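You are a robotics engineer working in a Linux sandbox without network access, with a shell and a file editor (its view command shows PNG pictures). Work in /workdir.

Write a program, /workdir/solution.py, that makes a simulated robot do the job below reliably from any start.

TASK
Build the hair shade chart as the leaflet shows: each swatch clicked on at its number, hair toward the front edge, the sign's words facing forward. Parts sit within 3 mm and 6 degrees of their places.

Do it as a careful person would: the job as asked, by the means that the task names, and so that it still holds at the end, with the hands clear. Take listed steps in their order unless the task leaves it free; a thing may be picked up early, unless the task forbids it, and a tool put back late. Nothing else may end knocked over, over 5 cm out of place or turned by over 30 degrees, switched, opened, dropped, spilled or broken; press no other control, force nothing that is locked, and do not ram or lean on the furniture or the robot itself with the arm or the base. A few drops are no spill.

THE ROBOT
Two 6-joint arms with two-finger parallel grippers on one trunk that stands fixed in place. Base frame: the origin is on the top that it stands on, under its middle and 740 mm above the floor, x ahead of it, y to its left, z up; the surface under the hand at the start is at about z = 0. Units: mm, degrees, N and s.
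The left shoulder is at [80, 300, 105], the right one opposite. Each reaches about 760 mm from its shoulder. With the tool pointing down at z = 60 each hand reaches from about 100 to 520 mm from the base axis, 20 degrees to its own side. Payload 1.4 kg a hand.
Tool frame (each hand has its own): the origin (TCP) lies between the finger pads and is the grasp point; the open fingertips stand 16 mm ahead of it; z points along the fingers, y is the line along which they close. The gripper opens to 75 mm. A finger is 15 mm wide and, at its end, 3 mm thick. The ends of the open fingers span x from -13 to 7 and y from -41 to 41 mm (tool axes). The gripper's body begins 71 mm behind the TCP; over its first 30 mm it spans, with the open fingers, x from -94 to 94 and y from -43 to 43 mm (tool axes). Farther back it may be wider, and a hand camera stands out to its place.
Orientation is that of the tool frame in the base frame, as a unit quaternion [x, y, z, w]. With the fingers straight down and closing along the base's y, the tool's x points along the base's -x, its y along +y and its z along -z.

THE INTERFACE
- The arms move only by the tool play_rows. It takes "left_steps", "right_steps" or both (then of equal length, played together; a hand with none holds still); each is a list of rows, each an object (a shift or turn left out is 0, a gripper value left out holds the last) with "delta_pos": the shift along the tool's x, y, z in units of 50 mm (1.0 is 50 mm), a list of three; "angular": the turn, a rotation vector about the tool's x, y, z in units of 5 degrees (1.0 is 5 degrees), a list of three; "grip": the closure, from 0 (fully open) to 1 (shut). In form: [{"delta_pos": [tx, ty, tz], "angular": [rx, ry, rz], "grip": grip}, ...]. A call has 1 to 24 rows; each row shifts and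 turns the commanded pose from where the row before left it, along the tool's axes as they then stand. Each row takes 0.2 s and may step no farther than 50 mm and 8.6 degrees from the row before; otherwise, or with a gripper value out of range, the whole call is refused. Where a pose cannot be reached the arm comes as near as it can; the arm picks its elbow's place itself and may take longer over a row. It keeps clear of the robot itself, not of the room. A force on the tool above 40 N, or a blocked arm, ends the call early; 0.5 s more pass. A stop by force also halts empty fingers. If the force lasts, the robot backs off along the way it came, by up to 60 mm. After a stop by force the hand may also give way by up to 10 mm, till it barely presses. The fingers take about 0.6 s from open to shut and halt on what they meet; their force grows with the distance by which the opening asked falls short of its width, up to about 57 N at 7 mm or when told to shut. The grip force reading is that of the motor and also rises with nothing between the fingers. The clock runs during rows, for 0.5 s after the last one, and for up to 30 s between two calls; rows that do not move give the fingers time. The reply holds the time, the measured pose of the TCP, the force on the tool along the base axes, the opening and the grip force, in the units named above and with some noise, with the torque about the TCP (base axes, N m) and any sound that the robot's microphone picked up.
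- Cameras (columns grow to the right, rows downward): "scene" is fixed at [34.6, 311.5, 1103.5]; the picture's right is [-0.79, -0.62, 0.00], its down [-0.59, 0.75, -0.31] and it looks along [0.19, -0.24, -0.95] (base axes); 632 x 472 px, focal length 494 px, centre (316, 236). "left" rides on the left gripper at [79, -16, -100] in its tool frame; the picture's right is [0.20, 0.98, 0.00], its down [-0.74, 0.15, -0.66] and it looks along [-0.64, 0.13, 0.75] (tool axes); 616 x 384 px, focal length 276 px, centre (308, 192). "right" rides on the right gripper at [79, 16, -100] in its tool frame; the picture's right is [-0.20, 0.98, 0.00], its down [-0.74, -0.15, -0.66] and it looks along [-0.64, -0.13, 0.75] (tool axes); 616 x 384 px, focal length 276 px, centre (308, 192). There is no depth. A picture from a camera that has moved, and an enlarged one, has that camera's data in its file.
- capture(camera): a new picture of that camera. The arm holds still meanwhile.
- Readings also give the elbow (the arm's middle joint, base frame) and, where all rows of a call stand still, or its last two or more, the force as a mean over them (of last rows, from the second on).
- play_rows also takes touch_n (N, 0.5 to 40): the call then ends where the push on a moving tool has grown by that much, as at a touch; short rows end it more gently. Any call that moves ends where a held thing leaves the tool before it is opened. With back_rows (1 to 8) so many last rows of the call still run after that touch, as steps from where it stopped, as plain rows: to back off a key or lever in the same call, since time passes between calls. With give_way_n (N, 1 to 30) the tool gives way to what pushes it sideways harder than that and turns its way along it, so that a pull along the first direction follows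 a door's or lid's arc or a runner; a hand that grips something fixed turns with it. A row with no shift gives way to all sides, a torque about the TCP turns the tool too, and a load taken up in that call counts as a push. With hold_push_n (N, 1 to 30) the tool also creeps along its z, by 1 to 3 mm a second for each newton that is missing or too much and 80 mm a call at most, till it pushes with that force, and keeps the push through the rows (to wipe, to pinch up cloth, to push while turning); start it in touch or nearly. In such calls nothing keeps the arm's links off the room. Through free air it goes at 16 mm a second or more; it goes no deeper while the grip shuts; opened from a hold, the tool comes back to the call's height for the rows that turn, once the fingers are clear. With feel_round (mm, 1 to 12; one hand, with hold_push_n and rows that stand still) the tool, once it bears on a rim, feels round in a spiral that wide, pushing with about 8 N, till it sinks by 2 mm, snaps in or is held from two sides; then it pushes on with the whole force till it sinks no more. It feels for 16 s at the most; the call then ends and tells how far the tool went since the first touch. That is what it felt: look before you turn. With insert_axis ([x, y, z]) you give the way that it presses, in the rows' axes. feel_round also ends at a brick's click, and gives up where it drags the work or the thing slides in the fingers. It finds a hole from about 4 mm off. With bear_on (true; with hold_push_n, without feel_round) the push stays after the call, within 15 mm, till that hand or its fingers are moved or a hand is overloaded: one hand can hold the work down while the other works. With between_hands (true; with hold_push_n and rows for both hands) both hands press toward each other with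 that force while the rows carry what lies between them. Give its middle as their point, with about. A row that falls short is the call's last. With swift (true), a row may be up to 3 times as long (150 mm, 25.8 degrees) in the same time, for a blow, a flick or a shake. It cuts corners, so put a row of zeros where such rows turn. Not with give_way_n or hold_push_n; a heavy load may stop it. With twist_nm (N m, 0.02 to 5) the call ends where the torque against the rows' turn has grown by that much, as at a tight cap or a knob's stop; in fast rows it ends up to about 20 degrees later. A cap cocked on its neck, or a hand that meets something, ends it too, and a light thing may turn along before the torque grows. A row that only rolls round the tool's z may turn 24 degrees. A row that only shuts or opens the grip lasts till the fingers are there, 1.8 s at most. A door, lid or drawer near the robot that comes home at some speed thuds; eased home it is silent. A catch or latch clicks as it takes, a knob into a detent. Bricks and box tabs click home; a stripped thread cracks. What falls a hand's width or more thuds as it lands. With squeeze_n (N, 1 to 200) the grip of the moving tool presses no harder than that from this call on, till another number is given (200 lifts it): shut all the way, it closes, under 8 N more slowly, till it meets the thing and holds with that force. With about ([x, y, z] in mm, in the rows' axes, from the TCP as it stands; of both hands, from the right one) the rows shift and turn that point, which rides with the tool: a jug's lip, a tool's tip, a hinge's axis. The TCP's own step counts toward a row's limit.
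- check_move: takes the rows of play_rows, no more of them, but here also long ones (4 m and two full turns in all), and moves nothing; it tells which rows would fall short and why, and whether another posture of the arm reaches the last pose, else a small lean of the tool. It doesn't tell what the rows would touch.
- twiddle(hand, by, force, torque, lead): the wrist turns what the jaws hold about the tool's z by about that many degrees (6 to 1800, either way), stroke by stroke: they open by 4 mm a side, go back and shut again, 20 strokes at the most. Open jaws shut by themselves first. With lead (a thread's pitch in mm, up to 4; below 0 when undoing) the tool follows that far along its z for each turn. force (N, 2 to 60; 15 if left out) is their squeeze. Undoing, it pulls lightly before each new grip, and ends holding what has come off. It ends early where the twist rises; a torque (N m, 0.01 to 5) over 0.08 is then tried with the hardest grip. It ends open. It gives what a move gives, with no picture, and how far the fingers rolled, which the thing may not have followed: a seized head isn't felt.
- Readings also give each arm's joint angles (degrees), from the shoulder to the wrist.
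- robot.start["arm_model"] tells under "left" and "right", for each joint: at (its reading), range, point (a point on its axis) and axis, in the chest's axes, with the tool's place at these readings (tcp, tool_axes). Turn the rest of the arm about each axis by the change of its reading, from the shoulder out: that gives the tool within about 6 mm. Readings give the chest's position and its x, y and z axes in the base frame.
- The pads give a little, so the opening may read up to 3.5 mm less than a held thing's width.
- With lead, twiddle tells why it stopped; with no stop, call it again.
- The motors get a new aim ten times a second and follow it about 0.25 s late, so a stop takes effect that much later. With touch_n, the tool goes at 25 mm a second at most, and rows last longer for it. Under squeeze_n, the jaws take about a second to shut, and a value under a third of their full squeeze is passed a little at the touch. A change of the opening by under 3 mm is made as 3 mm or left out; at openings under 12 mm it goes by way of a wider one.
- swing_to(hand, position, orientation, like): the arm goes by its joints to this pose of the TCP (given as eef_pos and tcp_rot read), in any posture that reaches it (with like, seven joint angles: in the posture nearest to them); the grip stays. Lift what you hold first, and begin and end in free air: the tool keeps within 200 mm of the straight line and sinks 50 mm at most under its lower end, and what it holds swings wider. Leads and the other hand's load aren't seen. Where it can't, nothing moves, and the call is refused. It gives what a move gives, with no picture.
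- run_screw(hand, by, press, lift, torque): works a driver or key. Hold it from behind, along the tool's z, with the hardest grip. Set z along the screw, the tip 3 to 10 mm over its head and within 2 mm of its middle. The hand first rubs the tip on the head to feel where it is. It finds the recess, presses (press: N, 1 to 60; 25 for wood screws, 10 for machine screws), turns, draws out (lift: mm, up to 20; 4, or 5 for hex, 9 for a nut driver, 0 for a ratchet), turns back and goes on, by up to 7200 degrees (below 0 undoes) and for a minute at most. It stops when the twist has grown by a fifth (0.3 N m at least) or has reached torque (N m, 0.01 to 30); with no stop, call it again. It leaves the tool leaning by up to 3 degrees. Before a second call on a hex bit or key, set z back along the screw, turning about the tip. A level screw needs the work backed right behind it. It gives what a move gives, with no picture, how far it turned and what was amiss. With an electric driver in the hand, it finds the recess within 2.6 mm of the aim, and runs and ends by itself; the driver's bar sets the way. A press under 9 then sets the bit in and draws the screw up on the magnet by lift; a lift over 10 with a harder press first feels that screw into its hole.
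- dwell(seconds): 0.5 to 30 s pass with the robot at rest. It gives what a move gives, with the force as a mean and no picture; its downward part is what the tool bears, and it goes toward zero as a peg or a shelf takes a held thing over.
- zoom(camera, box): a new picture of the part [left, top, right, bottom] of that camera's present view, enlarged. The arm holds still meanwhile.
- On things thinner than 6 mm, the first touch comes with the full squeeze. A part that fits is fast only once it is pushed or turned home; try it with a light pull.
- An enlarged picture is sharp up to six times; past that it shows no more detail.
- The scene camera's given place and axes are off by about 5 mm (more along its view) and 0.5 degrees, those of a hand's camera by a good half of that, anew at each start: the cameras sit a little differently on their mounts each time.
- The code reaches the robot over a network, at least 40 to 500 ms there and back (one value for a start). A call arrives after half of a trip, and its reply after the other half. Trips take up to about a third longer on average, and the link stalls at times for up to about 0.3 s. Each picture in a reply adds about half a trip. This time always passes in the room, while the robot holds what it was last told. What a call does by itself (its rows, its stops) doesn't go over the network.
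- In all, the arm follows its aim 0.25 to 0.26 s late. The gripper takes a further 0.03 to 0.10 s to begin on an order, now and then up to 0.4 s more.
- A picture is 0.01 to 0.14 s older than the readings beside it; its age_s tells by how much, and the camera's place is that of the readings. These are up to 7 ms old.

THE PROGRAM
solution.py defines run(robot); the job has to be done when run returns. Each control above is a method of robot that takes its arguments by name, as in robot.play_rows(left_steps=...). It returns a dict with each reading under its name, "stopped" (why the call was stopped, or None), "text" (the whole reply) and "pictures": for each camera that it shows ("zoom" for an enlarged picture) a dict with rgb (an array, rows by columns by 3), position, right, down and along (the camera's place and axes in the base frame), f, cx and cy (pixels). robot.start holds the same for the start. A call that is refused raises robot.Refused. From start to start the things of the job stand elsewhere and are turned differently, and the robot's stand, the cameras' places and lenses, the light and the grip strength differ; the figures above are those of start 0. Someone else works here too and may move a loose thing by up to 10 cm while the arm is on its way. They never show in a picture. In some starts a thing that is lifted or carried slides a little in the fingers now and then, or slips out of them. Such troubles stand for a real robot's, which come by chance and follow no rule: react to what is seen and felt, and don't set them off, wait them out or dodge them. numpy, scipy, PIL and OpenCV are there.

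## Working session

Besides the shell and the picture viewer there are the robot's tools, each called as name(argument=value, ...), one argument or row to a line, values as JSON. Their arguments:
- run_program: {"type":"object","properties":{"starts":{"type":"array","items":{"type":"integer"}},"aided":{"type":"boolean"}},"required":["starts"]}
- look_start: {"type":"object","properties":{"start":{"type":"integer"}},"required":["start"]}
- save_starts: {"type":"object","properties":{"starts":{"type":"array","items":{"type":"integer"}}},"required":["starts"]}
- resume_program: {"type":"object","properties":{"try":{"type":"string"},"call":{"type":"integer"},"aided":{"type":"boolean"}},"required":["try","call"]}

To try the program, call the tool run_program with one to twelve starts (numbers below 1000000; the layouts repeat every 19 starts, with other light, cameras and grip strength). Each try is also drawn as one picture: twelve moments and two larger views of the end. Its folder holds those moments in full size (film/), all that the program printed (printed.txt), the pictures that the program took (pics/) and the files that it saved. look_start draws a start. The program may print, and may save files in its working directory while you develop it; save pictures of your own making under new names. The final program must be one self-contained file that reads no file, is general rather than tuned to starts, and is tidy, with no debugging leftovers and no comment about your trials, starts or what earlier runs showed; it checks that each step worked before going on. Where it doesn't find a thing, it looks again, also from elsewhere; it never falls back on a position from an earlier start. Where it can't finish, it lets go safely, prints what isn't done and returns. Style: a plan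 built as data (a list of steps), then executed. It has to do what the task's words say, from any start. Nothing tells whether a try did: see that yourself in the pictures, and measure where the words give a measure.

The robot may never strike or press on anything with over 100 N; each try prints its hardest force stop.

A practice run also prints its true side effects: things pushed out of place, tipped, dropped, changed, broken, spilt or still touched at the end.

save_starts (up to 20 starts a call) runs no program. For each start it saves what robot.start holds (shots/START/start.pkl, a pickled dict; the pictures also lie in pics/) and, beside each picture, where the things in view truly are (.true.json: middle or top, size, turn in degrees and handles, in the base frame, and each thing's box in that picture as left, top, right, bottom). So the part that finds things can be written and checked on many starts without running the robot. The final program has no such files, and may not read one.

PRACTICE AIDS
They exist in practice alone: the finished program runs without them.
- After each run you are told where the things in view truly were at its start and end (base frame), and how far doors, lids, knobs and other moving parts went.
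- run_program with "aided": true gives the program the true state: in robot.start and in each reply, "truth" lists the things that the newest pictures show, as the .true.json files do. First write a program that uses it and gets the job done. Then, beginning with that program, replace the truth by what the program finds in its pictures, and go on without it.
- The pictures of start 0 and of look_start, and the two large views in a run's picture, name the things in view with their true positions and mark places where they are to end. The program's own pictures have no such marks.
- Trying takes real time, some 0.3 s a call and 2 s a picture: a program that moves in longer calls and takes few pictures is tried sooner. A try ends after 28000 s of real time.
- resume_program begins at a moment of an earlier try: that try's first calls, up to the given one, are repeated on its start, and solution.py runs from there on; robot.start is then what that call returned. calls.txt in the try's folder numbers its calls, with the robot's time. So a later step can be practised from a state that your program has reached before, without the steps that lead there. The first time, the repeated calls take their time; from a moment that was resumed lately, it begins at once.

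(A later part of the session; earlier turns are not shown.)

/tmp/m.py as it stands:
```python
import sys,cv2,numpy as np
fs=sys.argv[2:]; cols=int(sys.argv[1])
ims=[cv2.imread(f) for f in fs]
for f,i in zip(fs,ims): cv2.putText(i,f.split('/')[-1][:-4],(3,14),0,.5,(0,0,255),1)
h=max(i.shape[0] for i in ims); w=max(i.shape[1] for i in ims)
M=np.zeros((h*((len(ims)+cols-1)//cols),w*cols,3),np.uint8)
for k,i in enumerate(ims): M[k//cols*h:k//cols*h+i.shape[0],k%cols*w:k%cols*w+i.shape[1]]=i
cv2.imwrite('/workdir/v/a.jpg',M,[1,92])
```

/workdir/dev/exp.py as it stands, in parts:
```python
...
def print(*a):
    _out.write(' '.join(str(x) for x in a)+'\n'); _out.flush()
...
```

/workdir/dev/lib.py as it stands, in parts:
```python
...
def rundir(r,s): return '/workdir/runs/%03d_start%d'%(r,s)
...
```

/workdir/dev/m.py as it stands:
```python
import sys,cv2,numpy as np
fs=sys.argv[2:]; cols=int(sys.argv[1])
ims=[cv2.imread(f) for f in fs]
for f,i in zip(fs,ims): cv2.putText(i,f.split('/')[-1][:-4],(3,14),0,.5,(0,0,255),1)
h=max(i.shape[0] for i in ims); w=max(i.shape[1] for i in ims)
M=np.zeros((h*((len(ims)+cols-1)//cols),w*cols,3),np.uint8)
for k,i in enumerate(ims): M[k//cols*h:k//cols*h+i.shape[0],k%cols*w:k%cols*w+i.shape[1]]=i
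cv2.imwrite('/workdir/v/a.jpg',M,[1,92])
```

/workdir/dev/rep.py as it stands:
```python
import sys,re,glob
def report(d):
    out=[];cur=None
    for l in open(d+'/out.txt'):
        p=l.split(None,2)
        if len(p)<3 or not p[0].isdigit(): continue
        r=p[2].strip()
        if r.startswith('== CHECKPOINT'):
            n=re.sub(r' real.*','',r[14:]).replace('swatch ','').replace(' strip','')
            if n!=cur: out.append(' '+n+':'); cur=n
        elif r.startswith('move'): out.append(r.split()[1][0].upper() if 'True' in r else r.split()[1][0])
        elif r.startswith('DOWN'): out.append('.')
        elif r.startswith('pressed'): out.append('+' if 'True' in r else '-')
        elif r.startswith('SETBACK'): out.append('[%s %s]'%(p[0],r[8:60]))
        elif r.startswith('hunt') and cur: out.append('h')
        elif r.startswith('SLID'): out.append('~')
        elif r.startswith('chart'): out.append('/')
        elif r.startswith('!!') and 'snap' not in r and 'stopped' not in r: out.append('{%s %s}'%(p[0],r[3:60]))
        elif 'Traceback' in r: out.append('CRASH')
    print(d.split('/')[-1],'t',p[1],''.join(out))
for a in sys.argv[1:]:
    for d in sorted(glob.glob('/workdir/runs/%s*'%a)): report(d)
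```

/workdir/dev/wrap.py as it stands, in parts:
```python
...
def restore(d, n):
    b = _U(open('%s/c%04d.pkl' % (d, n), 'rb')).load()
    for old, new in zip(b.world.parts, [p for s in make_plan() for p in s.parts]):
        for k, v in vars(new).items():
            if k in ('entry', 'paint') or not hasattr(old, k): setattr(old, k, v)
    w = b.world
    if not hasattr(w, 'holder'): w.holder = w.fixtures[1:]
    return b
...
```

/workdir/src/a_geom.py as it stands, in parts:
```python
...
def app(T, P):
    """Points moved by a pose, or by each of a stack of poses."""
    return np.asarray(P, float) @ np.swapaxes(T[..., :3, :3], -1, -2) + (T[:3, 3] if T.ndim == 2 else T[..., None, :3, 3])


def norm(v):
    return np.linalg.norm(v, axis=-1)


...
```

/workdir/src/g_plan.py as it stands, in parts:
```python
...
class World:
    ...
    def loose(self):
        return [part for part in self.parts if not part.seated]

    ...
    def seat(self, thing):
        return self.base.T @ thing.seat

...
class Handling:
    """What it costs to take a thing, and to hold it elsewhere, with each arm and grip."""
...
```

```bash
cd /workdir && python3 dev/rep.py 034 2>&1 | sed -n '3,5p' | cut -c200-700; awk '$1>=195 && $1<=232' runs/034_start885291/out.txt | cut -c1-190 | grep -v "confirm\|!!" | head -60; grep -n "CHECKPOINT swatch 5.6" -A1 runs/034_start885291/out.txt | cut -c1-200
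```

```text
:rL. right post:rR./ sign:R../ end:
]/ 6.4:rR.+ 8.3:R.+ 9.5:L.+ V2:rR.+ B1:R.+ T3:L.+ S1:R.+/ left post:rL. right post:rhR./ sign:R../ 5.6:R.+/ end:
 8.3:R.+ 9.5:R.+/hhhhhh 5.6:L 6.4:L 8.3:L 9.5:L/hhhhhh V2:R.+ B1:R.+ T3:R.+ S1:R./hh V2:L B1:R T3:R S1:L/hh left post:rL.h right post:R~~.hR[488 stopped in row 5 (right hand): the held thing left t]/hhhr~R./R/ sign:R[566 stopped in row 5 (right hand): the held thing left t]/hhR../ end:
196 421   chart [ 0.12 0.14 0. 0. -0. 0.05] 0.65 2263 [ 0.12 0.14 0. 0. -0. 0.05] 0.65
198 436 == CHECKPOINT swatch 5.6 real 684 cpu 65 rss 560
198 436  move right 1.24 False ASIDE swatch 8.3 [ 170. -424. 0.] 0 0 grip [ 0.26 0. -0.97] [-1. 0. 9.5]
201 448   look right False [ 0.27 0.91 0.04 0.12 -0.08 -0.2 ] sigma [1.3 1.3 1.21 0.32 0.33 0.32] 0.71 1327
201 448   lying swatch 8.3 [-0.33 -0.03 0.57 -0.27 -0.47 -0.3 ] [0.77 0.87 0.54]
202 452    settle [ 0.59 -0.58 0.11 -0.09 -0.14 -0. ] [ 0.08 0.28 -0.37 0.26 0.04 0.09] [0. 0. 0. 0. 0. 0.]
203 453   width 18.5
206 458   look right False [ 0.2 -0.9 -0.85 0.3 0.09 0.58] sigma [2.41 2.47 1.96 0.56 0.55 0.52] 0.65 944
206 458   in hand swatch 8.3 [ 0.26 -0.23 0.34 -0.01 -0.59 -0.08] [0.22 0.84 0.07]
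209 463 == CHECKPOINT swatch 5.6 real 725 cpu 74 rss 560
209 463  move right 1.35 False ASIDE swatch 9.5 [145.28 63.9 0. ] -20 0 grip [ 0. 0. -1.] [-1. 0. 9.5]
211 475   look right False [ 0.31 -0.26 -0.35 0.1 0.24 0.19] sigma [1.62 1.59 1.42 0.39 0.39 0.38] 0.74 761
211 475   lying swatch 9.5 [-0.12 -0.03 0.14 -0.23 -0.67 -0.94] [0.78 0.89 0.55]
212 479    settle [ 0.21 0.01 1.33 -0.06 0.02 0.09] [ 0.04 -0.08 -0.23 0.3 0.06 -0.05] [ 0.03 0.11 -0.18 0.1 0.02 0.03]
213 480   width 18.5
216 486   look right False [ 1.65 0.35 -1.49 -0.19 0.6 -0.21] sigma [2.3 2.37 2. 0.52 0.52 0.5 ] 0.68 1040
216 486   in hand swatch 9.5 [ 0.38 -0.3 0.18 0.02 -0.78 -0.13] [0.21 0.86 0.19]
219 491 == CHECKPOINT swatch 5.6 real 771 cpu 84 rss 560
219 491  move right 4.21 False ASIDE swatch S1 [ 323.19 -404.29 0. ] 40 0 grip [ 0.61 0. -0.79] [-4. 0. 9.5]
219 491    ROUTE None 4 [ 881.83 866.81 851.78 831.75 806.7 1626.2 1649.98 1605.5 1568.66 1599.56 1563.82 1505.41] [ 143.88 62.43 55.12 394.83 -184.13 52.64]
221 503   look right False [-0.22 -0.95 0.13 0.2 -0.06 0.11] sigma [1.52 1.51 1.39 0.36 0.37 0.37] 0.64 1286
221 503   lying swatch S1 [-0.06 -0.11 0.21 -0.07 -0.84 -0.78] [0.27 0.87 0.47]
222 507    settle [-0.43 1.06 -0.78 0.03 0.25 -0.02] [-0.17 -0.1 0.47 -0.67 -0.04 -0.19] [ 0.04 0.08 -0.26 0.23 0.04 0.01]
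223 509   width 18.9
226 514   look right False [-0.46 -0.45 -0.68 -0.06 -0.07 -0.17] sigma [2.53 2.6 2.15 0.56 0.56 0.58] 0.56 1805
226 514   in hand swatch S1 [-0.84 -0.07 -0.31 -0.01 -0.45 -0.04] [0.17 0.75 0.16]
229 520 == CHECKPOINT swatch 5.6 real 815 cpu 93 rss 560
229 520 SETBACK no hand can take it
257:198 436 == CHECKPOINT swatch 5.6 real 684 cpu 65 rss 560
258-198 436  move right 1.24 False ASIDE swatch 8.3 [ 170. -424. 0.] 0 0 grip [ 0.26 0. -0.97] [-1. 0. 9.5]
--
265:209 463 == CHECKPOINT swatch 5.6 real 725 cpu 74 rss 560
266-209 463  move right 1.35 False ASIDE swatch 9.5 [145.28 63.9 0. ] -20 0 grip [ 0. 0. -1.] [-1. 0. 9.5]
--
273:219 491 == CHECKPOINT swatch 5.6 real 771 cpu 84 rss 560
274-219 491  move right 4.21 False ASIDE swatch S1 [ 323.19 -404.29 0. ] 40 0 grip [ 0.61 0. -0.79] [-4. 0. 9.5]
--
282:229 520 == CHECKPOINT swatch 5.6 real 815 cpu 93 rss 560
283-229 520 SETBACK no hand can take it
--
305:246 560 == CHECKPOINT swatch 5.6 real 874 cpu 110 rss 560
306-246 560 SETBACK no hand can take it
--
328:264 600 == CHECKPOINT swatch 5.6 real 929 cpu 126 rss 560
329-264 600 SETBACK no hand can take it
--
351:282 639 == CHECKPOINT swatch 5.6 real 981 cpu 143 rss 560
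352-282 639 SETBACK no hand can take it
--
661:549 1250 == CHECKPOINT swatch 5.6 real 2005 cpu 222 rss 560
662-549 1250  move right 0.46 True  [331.39 142.01 20.2 ] -1 0 grip [ 0.5 0. -0.87] [-4. 0. 9.5]
```

```bash
cd /workdir && awk '$1>=36 && $1<=125' runs/034_start615200/out.txt | cut -c1-170 | grep -v "confirm\|!!\|review" | head -70; ls runs/034_start615200/s00[4-9]* runs/034_start615200/s01[01]* runs/034_start885291/s02[0-4]*
```

```text
36 94   look left False [ 1.57 -0.65 2.02 0.07 -0.58 -0.01] sigma [3.79 3.79 2.96 0.81 0.84 0.66] 0.79 2034
38 98   look left False [-1.37 1.1 -0.37 -0.13 -0.75 0.14] sigma [3.56 4.02 3.12 0.75 0.79 0.65] 0.72 2046
40 101   look left False [-0.3 1.91 -0.31 -0.12 -0.51 0.31] sigma [3.11 3.53 2.53 0.58 0.57 0.57] 0.76 1697
42 105   look left False [-1.84 0.83 1.3 -0.08 -0.53 0.08] sigma [3.61 2.87 2.81 0.61 0.57 0.54] 0.77 1259
42 105 == CHECKPOINT natural strip real 214 cpu 43 rss 578
42 105  move left 0.16 True  [409.38 63.78 16. ] 1 0 grip [ 0. -0.13 -0.99] [32.1 0. 12.5]
45 113   look left False [-0.53 -2.14 0.28 0.36 -0.06 0.16] sigma [3.56 3.8 2.86 0.81 0.78 0.69] 0.66 993
45 113   lying natural strip [ 2.38 4.21 0.06 0.28 -0.31 0.07] [0.24 0.44 0. ]
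45 113   lying natural strip [ 2.42 21.67 -0.29 -0.05 -0.06 0.05] [0.19 0.79 0. ]
45 113 == CHECKPOINT natural strip real 225 cpu 45 rss 578
45 113  move left 0.48 True  [409.38 63.78 16. ] 1 0 grip [ 0. -0. -1.] [32.1 0. 12.5]
47 116   look left False [ 0.19 0.02 -0.07 0.09 0.32 0.15] sigma [1.39 1.4 1.32 0.36 0.36 0.35] 0.79 926
47 116   lying natural strip [-0.03 -0.03 -0.07 -0.1 0.25 0.01] [0.23 0.83 0. ]
48 120    settle [-0.07 -0.8 0.35 0.23 -0.23 -0.04] [ 0.16 -0.11 0.05 -0.21 0.16 0.13] [0. 0. 0. 0. 0. 0.]
49 121   width 15.4
52 127   look left True [ 0.9 -0.91 -0.01 0.31 0.17 0.26] sigma [2.65 2.55 2.31 0.55 0.55 0.54] 0.64 155
52 127   in hand natural strip [-0.08 0.17 0.38 -0.05 -0.09 -0.01] [0.24 0.86 0. ]
53 130    settle [ 1.15 -0.61 4.25 0.39 0.18 -0.2 ] [ 0.11 -0.14 -0.75 0.47 0.09 -0.09] [ 0.06 -0.04 0.02 -0.07 0.06 0.04]
54 130   look left True [-0.29 0.69 0.48 0.24 0.1 0.02] sigma [1.87 1.43 1.59 0.43 0.47 0.42] 0.7 129
54 130   in hand natural strip [ 0.01 0.2 0.24 -0.04 -0.23 -0.09] [0.24 0.86 0. ]
54 130   aim [[-0.87 1.48 -3.52] [-1.73 1.46 -3.47]]
55 133    settle [ 0.25 -0.15 1.86 0.1 0.48 0.18] [-0.11 -0.37 0.16 -0.16 -0.33 0.07] [ 0.09 -0.09 -0.47 0.19 0.09 0.01]
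55 133   aim [[-0.55 0.55 -2.72] [ 0.13 0.56 -0.89]]
56 139   DOWN [[ 1.26 -4.64 12.3 ] [ 1.54 -4.74 5.62]] [ 1.3 -0.9 3.3]
57 143    settle [ 0.01 -0.05 -0.25 0.03 0.23 0.1 ] [-0.07 -0.22 0.42 -0.37 -0.17 0.03] [ 0.05 -0.27 -0.41 0.13 -0.06 0.04]
58 143   look left True [-0.16 -0.29 -0.28 0.13 -0.01 0.18] sigma [1.67 1.31 1.47 0.4 0.45 0.38] 0.7 127
58 143   in hand natural strip [-0.01 0.18 0.21 0.02 -0.34 -0.13] [0.24 0.87 0. ]
58 143   aim [[ 0.77 -0.04 -0.65] [ 0.42 -0.05 0.14]]
60 150   DOWN [[ 0.97 -2.17 11.15] [ 0.52 -2.25 5.33]] [ 0.1 -0.2 1.2]
61 153    settle [-0.24 0.96 0.04 -0.03 0.03 -0.09] [ 0.04 -0.35 0.62 -0.26 -0.04 -0.05] [ 0.03 -0.35 -0.19 -0.05 -0.12 0.05]
62 153   look left True [0.51 0.23 0.15 0.15 0.06 0.02] sigma [1.55 1.24 1.4 0.37 0.43 0.36] 0.63 147
62 153   in hand natural strip [ 0. 0.16 0.11 0.05 -0.51 -0.17] [0.24 0.86 0. ]
62 153   aim [[ 0.61 -0.89 0.74] [ 0.55 -0.9 -0.07]]
64 160   DOWN [[ 1.03 -2.38 11.24] [ 0.83 -2.49 4.55]] [-1.1 0.1 0.5]
65 164    settle [ 0.65 -1.6 2.69 0.34 0.23 -0.01] [-0.05 0.05 -0.75 0.29 0.02 -0.06] [ 0.04 -0.52 0.19 -0.14 -0.14 0.03]
66 164   look left True [ 0.04 -0.22 0.32 0.16 0.07 0.08] sigma [1.44 1.19 1.33 0.35 0.41 0.34] 0.69 124
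66 164   in hand natural strip [-0.01 0.13 0.04 0.11 -0.91 -0.19] [0.23 0.86 0. ]
66 164   aim [[-1.19 0.91 -1.82] [-1.57 0.9 -2.54]]
67 167    settle [-0.24 -0.65 1.69 -0.05 0.03 -0.09] [-0.08 0.2 -0.75 0.58 -0.05 -0.18] [ 0.03 -0.5 -0.29 -0.02 -0.13 0.01]
67 167   aim [[-0.44 -0.27 -1.79] [-0.79 -0.28 -1.67]]
68 172   DOWN [[-0.16 -3.46 12.26] [ 0.66 -3.53 6.33]] [-1.3 2.1 1.2]
69 176    settle [-1.07 0. -3.32 -0.2 -0.32 0.15] [-0.07 0.22 0.41 -0.28 0.13 0.09] [-0. -0.43 -0.78 0.32 -0.15 -0.06]
70 176   look left True [0.19 0.86 0.15 0.03 0.08 0.01] sigma [1.4 1.16 1.29 0.34 0.4 0.34] 0.71 127
70 176   in hand natural strip [-0.02 0.13 0.03 0.12 -1. -0.19] [0.24 0.87 0. ]
70 176   aim [[-1.36 -1.34 3.94] [-0.57 -1.33 2.37]]
71 179    settle [ 0.13 -0.29 -1.59 0.04 0.08 -0.05] [-0.02 -0.08 0.49 -0.5 -0.04 -0.07] [-0.03 -0.35 -0.57 0.21 -0.1 -0.03]
71 179   aim [[-0.23 0.1 1.47] [-0.41 0.1 1.77]]
73 185   DOWN [[ 1. -2.42 11.76] [ 2.01 -2.51 4.81]] [-0.5 0.8 2.6]
74 189    settle [ 0.81 -0.55 1.71 0.13 0.01 -0.05] [ 0.07 0.23 -0.82 0.48 0.07 0.02] [-0.04 -0.38 -0.29 -0.07 -0.12 -0.05]
75 189   look left True [ 0.08 0.69 -0.05 0.03 -0. -0. ] sigma [1.36 1.14 1.27 0.33 0.39 0.33] 0.68 125
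75 189   in hand natural strip [ 0.01 0.13 -0.02 0.12 -1.14 -0.21] [0.24 0.86 0. ]
75 189   aim [[-0.47 0.91 -1.64] [-0.68 0.91 -1.86]]
76 195   DOWN [[ 2.63 -5.09 11.76] [ 2.33 -5.17 6.1 ]] [0.3 0. 2.2]
77 198    settle [-1.01 0.73 -3. -0.21 0.07 0.03] [-0.11 -0.41 1.42 -0.89 -0.18 -0.08] [-0.01 -0.3 -0.83 0.2 -0.09 -0.04]
78 198   look left True [ 0.61 -0.19 0.03 0.08 0.08 0.11] sigma [1.37 1.17 1.28 0.33 0.39 0.33] 0.62 138
78 198   in hand natural strip [-0.02 0.12 -0. 0.12 -1.19 -0.2 ] [0.24 0.85 0. ]
78 198   aim [[ 1.76 -1.67 3. ] [ 1.49 -1.68 2.73]]
79 201    settle [-0.66 -0.02 -1.59 -0.08 -0.22 -0.16] [-0.02 0.06 0.29 -0.15 0.12 -0.17] [-0.05 -0.51 0.2 -0.4 -0.16 -0.07]
79 201   aim [[ 0.33 -0.87 1.94] [-0.26 -0.88 1.11]]
81 208   DOWN [[ 2.92 -1.85 11.31] [ 4.06 -1.92 4.6 ]] [-0.3 0.3 1.8]
82 211    settle [-0.73 -0.62 2.6 -0.01 0.07 0.1 ] [-0.14 0.06 -0.71 0.62 -0.05 -0.04] [-0.06 -0.49 0.31 -0.45 -0.11 -0.13]
83 211   look left True [-0.11 0.06 0.37 0.11 0.07 0.04] sigma [1.28 1.1 1.2 0.32 0.37 0.31] 0.71 123
83 211   in hand natural strip [ 0.02 0.11 -0.07 0.16 -1.5 -0.19] [0.24 0.85 0. ]
83 211   aim [[-1.13 0.02 -1.72] [-0.48 0.03 -2.65]]
84 214    settle [-0.9 -1. 0.48 0.14 0.08 0.24] [-0.17 -0.09 0.03 -0.1 0.02 0.07] [-0.11 -0.47 -0.15 -0.07 -0.13 -0.14]
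84 214   aim [[-1.5 -0.74 -0.57] [-0.6 -0.72 -0.26]]
85 217    settle [-1.01 0.5 -2.18 -0.32 -0.27 -0.16] [-0.05 0.15 0.27 -0. 0.02 -0.2 ] [-0.16 -0.5 -0.14 -0.1 -0.12 -0.12]
85 217   aim [[ 0.94 -1.24 2.46] [ 0.37 -1.26 1.45]]
86 219    settle [-0.45 -0.3 2.27 0.22 0.01 0.16] [-0.02 -0.18 -0.19 0.19 0.13 0.14] [-0.18 -0.45 -0.04 -0.1 -0.12 -0.19]
86 219   aim [[-0.68 -0.31 -2.16] [-0.08 -0.3 -2.13]]
runs/034_start615200/s0040_cal.jpg
runs/034_start615200/s0042_cal.jpg
runs/034_start615200/s0045_lying.jpg
runs/034_start615200/s0047_lying.jpg
runs/034_start615200/s0052_held.jpg
runs/034_start615200/s0054_held.jpg
runs/034_start615200/s0058_held.jpg
runs/034_start615200/s0062_held.jpg
runs/034_start615200/s0066_held.jpg
runs/034_start615200/s0070_held.jpg
runs/034_start615200/s0075_held.jpg
runs/034_start615200/s0078_held.jpg
runs/034_start615200/s0083_held.jpg
runs/034_start615200/s0110_survey.jpg
runs/034_start615200/s0115_lying.jpg
runs/034_start885291/s0201_lying.jpg
runs/034_start885291/s0206_held.jpg
runs/034_start885291/s0211_lying.jpg
runs/034_start885291/s0216_held.jpg
runs/034_start885291/s0221_lying.jpg
runs/034_start885291/s0226_held.jpg
runs/034_start885291/s0244_survey.jpg
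```

```bash
cd /workdir && d=runs/034_start615200; python3 dev/m.py 2 $d/s0045_lying.jpg $d/s0047_lying.jpg $d/s0052_held.jpg $d/s0058_held.jpg $d/my/0058_left.png $(ls $d/s012[0-9]_held.jpg | sed -n 2p); awk '$1>=115 && $1<=126' $d/out.txt | cut -c1-170; cp v/a.jpg v/b.jpg;  python3 -c "
import cv2
im=cv2.imread('runs/034_start885291/s0244_survey.jpg'); print(im.shape); cv2.imwrite('v/c.jpg',cv2.resize(im,None,fx=0.7,fy=0.7))"
```

```text
115 275   look left False [-0.8 -0.25 0.59 0.02 -0.09 0.13] sigma [1.38 1.38 1.32 0.35 0.34 0.35] 0.62 1781
115 275   lying natural strip [-0.01 -0.25 -0.21 -0.24 0.26 0.04] [0.4 0.82 0. ]
116 279    settle [ 0.07 0.02 0.31 -0.08 -0.09 -0.06] [ 0.08 0. -0.08 0.11 0.1 0.01] [0. 0. 0. 0. 0. 0.]
117 281   width 15.5
120 286   look left True [-0.66 0.57 -0.63 -0.08 0.09 0.12] sigma [2.04 1.89 1.69 0.43 0.44 0.42] 0.67 126
120 286   in hand natural strip [ 0.42 0.22 -0.34 -0.08 -0.01 -0.06] [0.48 0.79 0. ]
121 290    settle [ 2.15 0.15 4.8 0.32 0.31 -0.22] [ 0.07 -0.53 -0.29 0.35 -0.07 -0.05] [ 0.03 0. -0.03 0.04 0.03 0. ]
122 290   look left True [-0.13 0.07 0.1 -0.02 0.02 -0.12] sigma [1.72 1.39 1.44 0.38 0.41 0.37] 0.67 127
122 290   in hand natural strip [ 0.48 0.25 -0.45 -0.06 -0.12 -0.1 ] [0.48 0.81 0. ]
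122 290   aim [[-0.13 0.84 -5.08] [-0.05 0.84 -4.03]]
123 296   DOWN [[-0.14 -0.29 -0.28] [-0.42 -0.3 -1.44]] [0. 0.1 0.4]
126 299   look left True [-0.6 -0.21 0.72 -0.14 -0.09 0.06] sigma [1.52 1.26 1.33 0.35 0.38 0.34] 0.7 196
126 299   lying natural strip [ 0.13 -0.61 -0.42 -0.21 0.18 0.14] [0.49 0.83 0. ]
126 299   RESULT natural strip [ 0.11 -0.62 -0.42 -0.21 0.19 0.14]
126 299 == CHECKPOINT warm strip real 526 cpu 56 rss 578
126 299  move left 0.01 True  [325.4 61.81 16. ] 1 0 grip [ 0. -0.26 -0.97] [32.1 0. 12.5]
(1368, 1828, 3)
```

View /workdir/v/b.jpg

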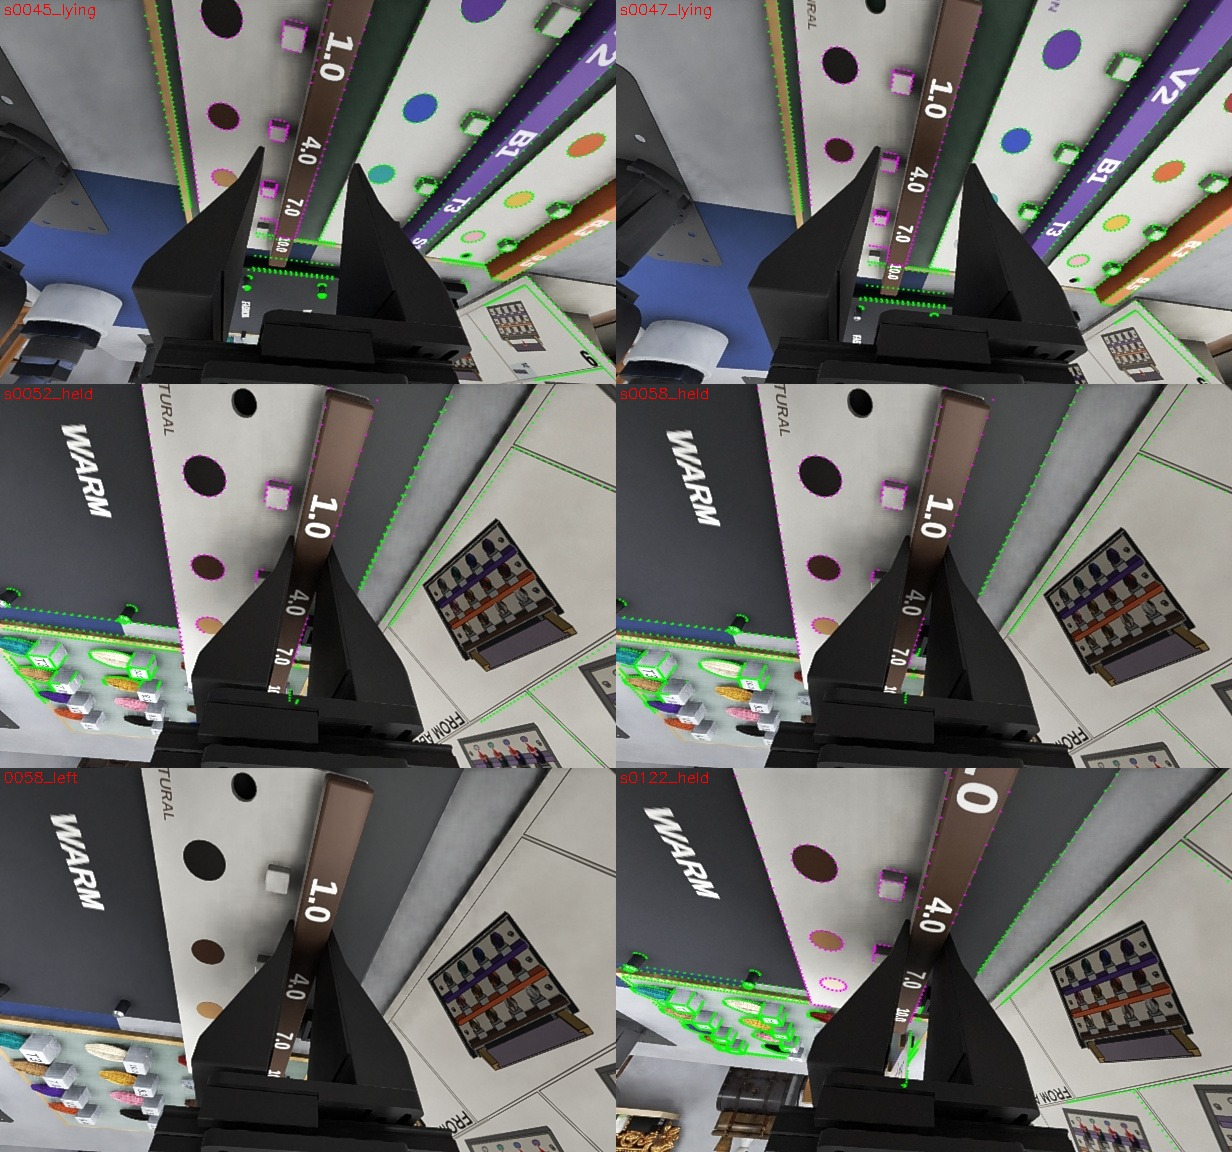

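View /workdir/v/c.jpg

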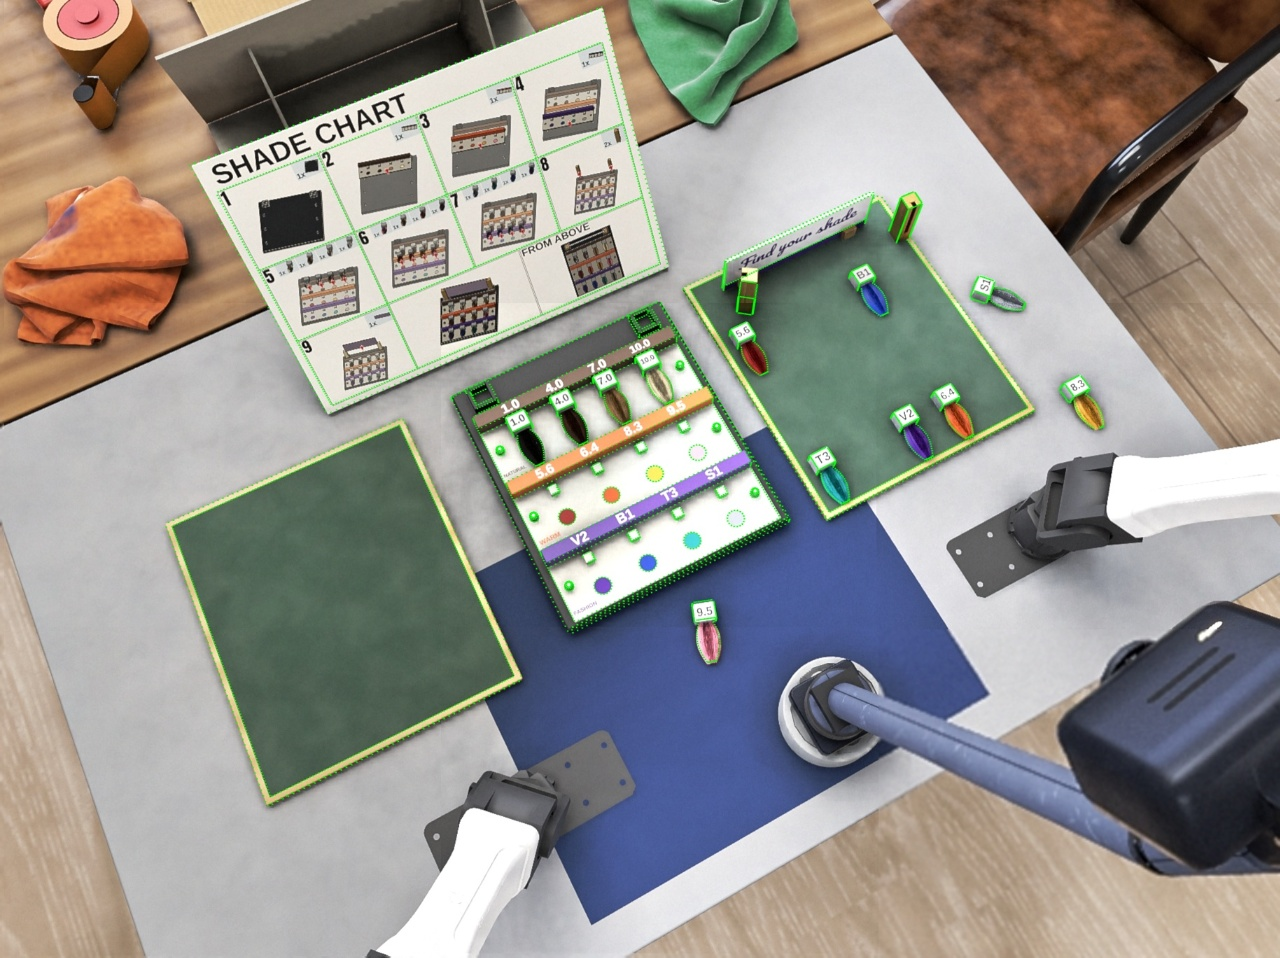

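```bash
cd /workdir && grep -h "ROUTE" runs/03[1-4]_*/out.txt | cut -c1-200 | head -30; grep -n "CHECKPOINT .* post" -A1 runs/034_start885291/out.txt | grep move | cut -c1-160; cat > /tmp/t.py <<'EOF'
exec(open('/workdir/dev/lib.py').read())
for n in (198,229):
    b=restore(rundir('034',885291),n); w=b.world
    th=[p for p in w.parts if p.name=='swatch 5.6'][0]
    spot=lambda p: app(p.T,p.middle)
    near=[p for p in w.loose() if p.small and p is not th and norm(spot(p)-[spot(th),w.seat(th)[:3,3]]).min()<140]
    H=lambda ig: Handling(w,b.arms,th,ig).hindrance
    print(n,H([]),H(near),H([w.parts[-1]]),H(near+[w.parts[-1]]))
    for p in near: print(p.name,p.T[:3,3],H([p]),H([o for o in near if o is not p]),Handling(w,b.arms,p).taking.min())
EOF
python3 /tmp/t.py; sed -n 1,60p src/f_arm.py
```

```text
142 291    ROUTE None 2 [ 850.5 835.46 820.41 1626. 1607.84 1583.01 1617.68 1570.17 1530.46 1585.22 1547.25 1487.52] [ 143.74 64.1 101.17 399.6 -237.99 52.57]
464 922    ROUTE right post 7 [ 878.58 863.59 848.6 828.59 803.57 768.49 818.09 0. 1359.2 718.82 1404.24 690.75] [144.47 60.29 95.47 461.4 -30.81 102.69]
359 761    ROUTE None 5 [ 863.89 848.4 832.89 812.11 815.65 791.91 835.96 1578.4 1516.6 1609.8 1543.82 1475.53] [194.99 137.7 78.71 174.54 -78.21 57.91]
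105 217    ROUTE None 3 [49.1 34.19 18.52 7.66 7.66 7.66 7.66 7.66 7.66 7.66 7.66 7.66] [ 312.4 -478.4 166.4 321.72 -290.93 52.94]
456 1007    ROUTE right post 6 [104.34 89.11 73.86 53.49 27.98 6.6 0. 0. 0. 0. 0. 0. ] [ 318.96 -300.65 63.31 455.05 12.1 102.59]
62 163    ROUTE warm strip 6 [151.12 135.69 121.82 90.87 58.53 1.58 0. 0. 0. 0. 0. 0. ] [490.4 466.51 61.27 357.9 68.39 67.43]
100 410    ROUTE natural strip 2 [52.18 29.39 13.6 13.6 13.6 13.6 13.6 13.6 13.6 13.6 13.6 13.6 ] [578.96 114.12 130.56 261.97 440.31 57.5 ]
446 1539    ROUTE fashion strip 3 [51.76 36.7 21.65 18.2 18.2 18.2 18.2 18.2 18.2 18.2 18.2 18.2 ] [368.08 395.19 60.93 266.6 62.59 68.44]
474 1609    ROUTE fashion strip 3 [52.53 37.48 22.45 18.2 18.2 18.2 18.2 18.2 18.2 18.2 18.2 18.2 ] [367.59 390.43 59.7 267.01 68.24 61.98]
521 1729    ROUTE fashion strip 3 [52.21 37.16 22.11 18.2 18.2 18.2 18.2 18.2 18.2 18.2 18.2 18.2 ] [366.8 376.83 61.12 268.38 63.8 68.9 ]
549 1800    ROUTE fashion strip 3 [52.97 37.94 22.92 18.2 18.2 18.2 18.2 18.2 18.2 18.2 18.2 18.2 ] [366.52 373.53 58.98 268.8 67.96 62.01]
948 3020    ROUTE natural strip 2 [63.65 48.49 36.33 36.33 36.33 36.33 36.33 36.33 36.33 36.33 36.33 36.33] [247.26 233.98 71.51 415.93 111.76 69.65]
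219 491    ROUTE None 4 [ 881.83 866.81 851.78 831.75 806.7 1626.2 1649.98 1605.5 1568.66 1599.56 1563.82 1505.41] [ 143.88 62.43 55.12 394.83 -184.13 52.64]
348 789    ROUTE swatch 9.5 8 [ 899.89 884.73 869.56 849.31 823.9 793.42 1697.36 1642.15 745.86 1638.27 1576.83 843.4 ] [145.26 56.85 52.88 325.2 -20.82 61.3 ]
552-452 1020  move right 1.15 False  [ 230. -148. 6.] -20 0 grip [ 0.26 0. -0.97] [ 0. 0. 54.]
560-463 1043  move left 0.05 True  [466.34 162.29 16. ] -1 0 grip [ 0. -0.38 -0.92] [ 0. 0. 54.]
576-478 1077  move right 5.93 False  [ 319.92 -362.47 15. ] -10 90 grip [0. 0.71 0.71] [ 0. 0. 16.]
583-481 1100  move right 0.02 True  [463.72 -37.7 16. ] 179 0 grip [-0.26 0. -0.97] [ 0. 0. 54.]


# ---------------------------------------------------------------- the arms

PINCH = np.array([-1, 0, 11])
# A finger's sections from its tip on (z, x from, x to, thickness): as the hand's camera sees it, and the room that it needs.
FINGER = np.array([(16, -3, 5, 3), (13, -9, 7.4, 3), (6, -14, 7.4, 3.4), (-4.5, -21, 7, 4), (-11, -26, 7.5, 6.3), (-18, -30, 8, 8.5),
                   (-25, -35, 8.5, 11), (-32, -40, 9, 13), (-42, -47, 10, 16), (-53, -54, 13, 21), (-65, -62, 16, 26)])
WEDGE = np.vstack([FINGER[:2], FINGER[2] + np.outer(np.linspace(0, 1, 12) ** 1.4, (-65, -88, 16, 26) - FINGER[2])])
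BODY = np.vstack([grid(np.linspace(-94, 94, 10), np.linspace(-45, 45, 6), [-71]), grid([-94, -50, 0], [-58, 58], [-71, -100]),
                  grid([60, 85, 108], [-40, -20, 0, 20, 40], [-78, -120]), grid([-85, -5], [-40, 0, 40], [-170, -260])])
# Balls (x, y, z, radius) round the right hand's camera, body and fingers that the upper arm's axis must keep out of.
BULGES = np.array([(80, 19, -124, 73), (-20, 45, -63, 82), (-20, -45, -63, 84), (-10, 0, 4, 86)])
REST = np.array([-35, 0, 95, 65, 90, 0.0])
HIDEOUTS = [np.r_[turn, bends] for turn in (-135, -112, -90, -68) for bends in ((35, 45, 80, 90, 0.0), REST[1:])]
STIFFNESS = np.radians([80, 80, 80, 10, 10, 10]) * 1000
SLACK, LAG = np.array([0.3, 0.35, 0.35, 0.5, 0.5, 0.5]), np.array([0.12, 0.33, 0.33, 0.28, 0.25, 0.2])


def finger_points(width, sections=WEDGE):
    return np.vstack([grid(np.linspace(x0, x1, 3 + int((x1 - x0) / 20)), [s * width / 2, s * (width / 2 + thick)], [z])
                      for s in (-1, 1) for z, x0, x1, thick in sections])


def finger_shape(width):
    outline = ([(10.3, 17.1, -45), (7, 4, -4.5), (7.4, 3, 12)], [(5.1, 0, 16), (-2.9, 0, 16)], [(-8.9, 0, 13), (-40, 0, -32)])
    return Shape([], soft=[(0, 1, 0, 1, -301, -300)], step=1.5,
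                 lines=[([(x, s * (width / 2 + y), z) for x, y, z in line], (1, 0, 0)) for s in (-1, 1) for line in outline])


class Chain:
    """Kinematics of an arm with six joints: turn, three bends, a sideways bend and roll."""

    def __init__(self, model, chest):
        q, self.limits, P = (np.delete(np.array(model[key], float), 2, 0) for key in ("at", "range", "point"))
        P += chest
        self.side, self.foot = np.sign(model["axis"][0][2]), np.r_[P[0, :2], 0]
        r, _, z = ((P - self.foot) @ Rz(self.side * q[0])).T
        plane = z + 1j * r
        self.shoulder, self.upper, self.fore = plane[1], abs(plane[2] - plane[1]), abs(plane[3] - plane[2])
        self.kink = np.degrees(np.angle(plane[3] - plane[2])) - q[1] - q[2]
        self.wrist = ((plane[4] - plane[3]) / np.exp(1j * np.radians(q[1:4].sum()))).real
        self.tip = np.zeros(3)
        self.tip = app(inv(self.fk(q)), np.add(model["tcp"], chest))

    def joints(self, q):
        """Shoulder, elbow and the two wrist points."""
        slope = np.radians(np.cumsum(q[..., 1:4], -1) + (0, self.kink, 0))
        links = np.exp(1j * slope) * (self.upper, self.fore, self.wrist)
        plane = self.shoulder + np.cumsum(np.concatenate([0 * links[..., :1], links], -1), -1)
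        turn = np.radians(self.side * q[..., :1])
        return self.foot + np.stack([plane.imag * np.cos(turn), plane.imag * np.sin(turn), plane.real], -1)

    def fk(self, q):
        T = np.tile(np.eye(4), q.shape[:-1] + (1, 1))
        T[..., :3, :3] = Rz(self.side * q[..., 0]) @ Ry(q[..., 1:4].sum(-1)) @ Rx(self.side * (q[..., 4] - 90)) @ Rz(self.side * q[..., 5])
        T[..., :3, 3] = self.joints(q)[..., 3, :] + T[..., :3, :3] @ self.tip
        return T

    def ik(self, T):Traceback (most recent call last):
  File "/tmp/t.py", line 3, in <module>
    b=restore(rundir('034',885291),n); w=b.world
              ~~~~~~^^^^^^^^^^^^^^
  File "<string>", line 70, in rundir
TypeError: %d format: a real number is required, not str
```

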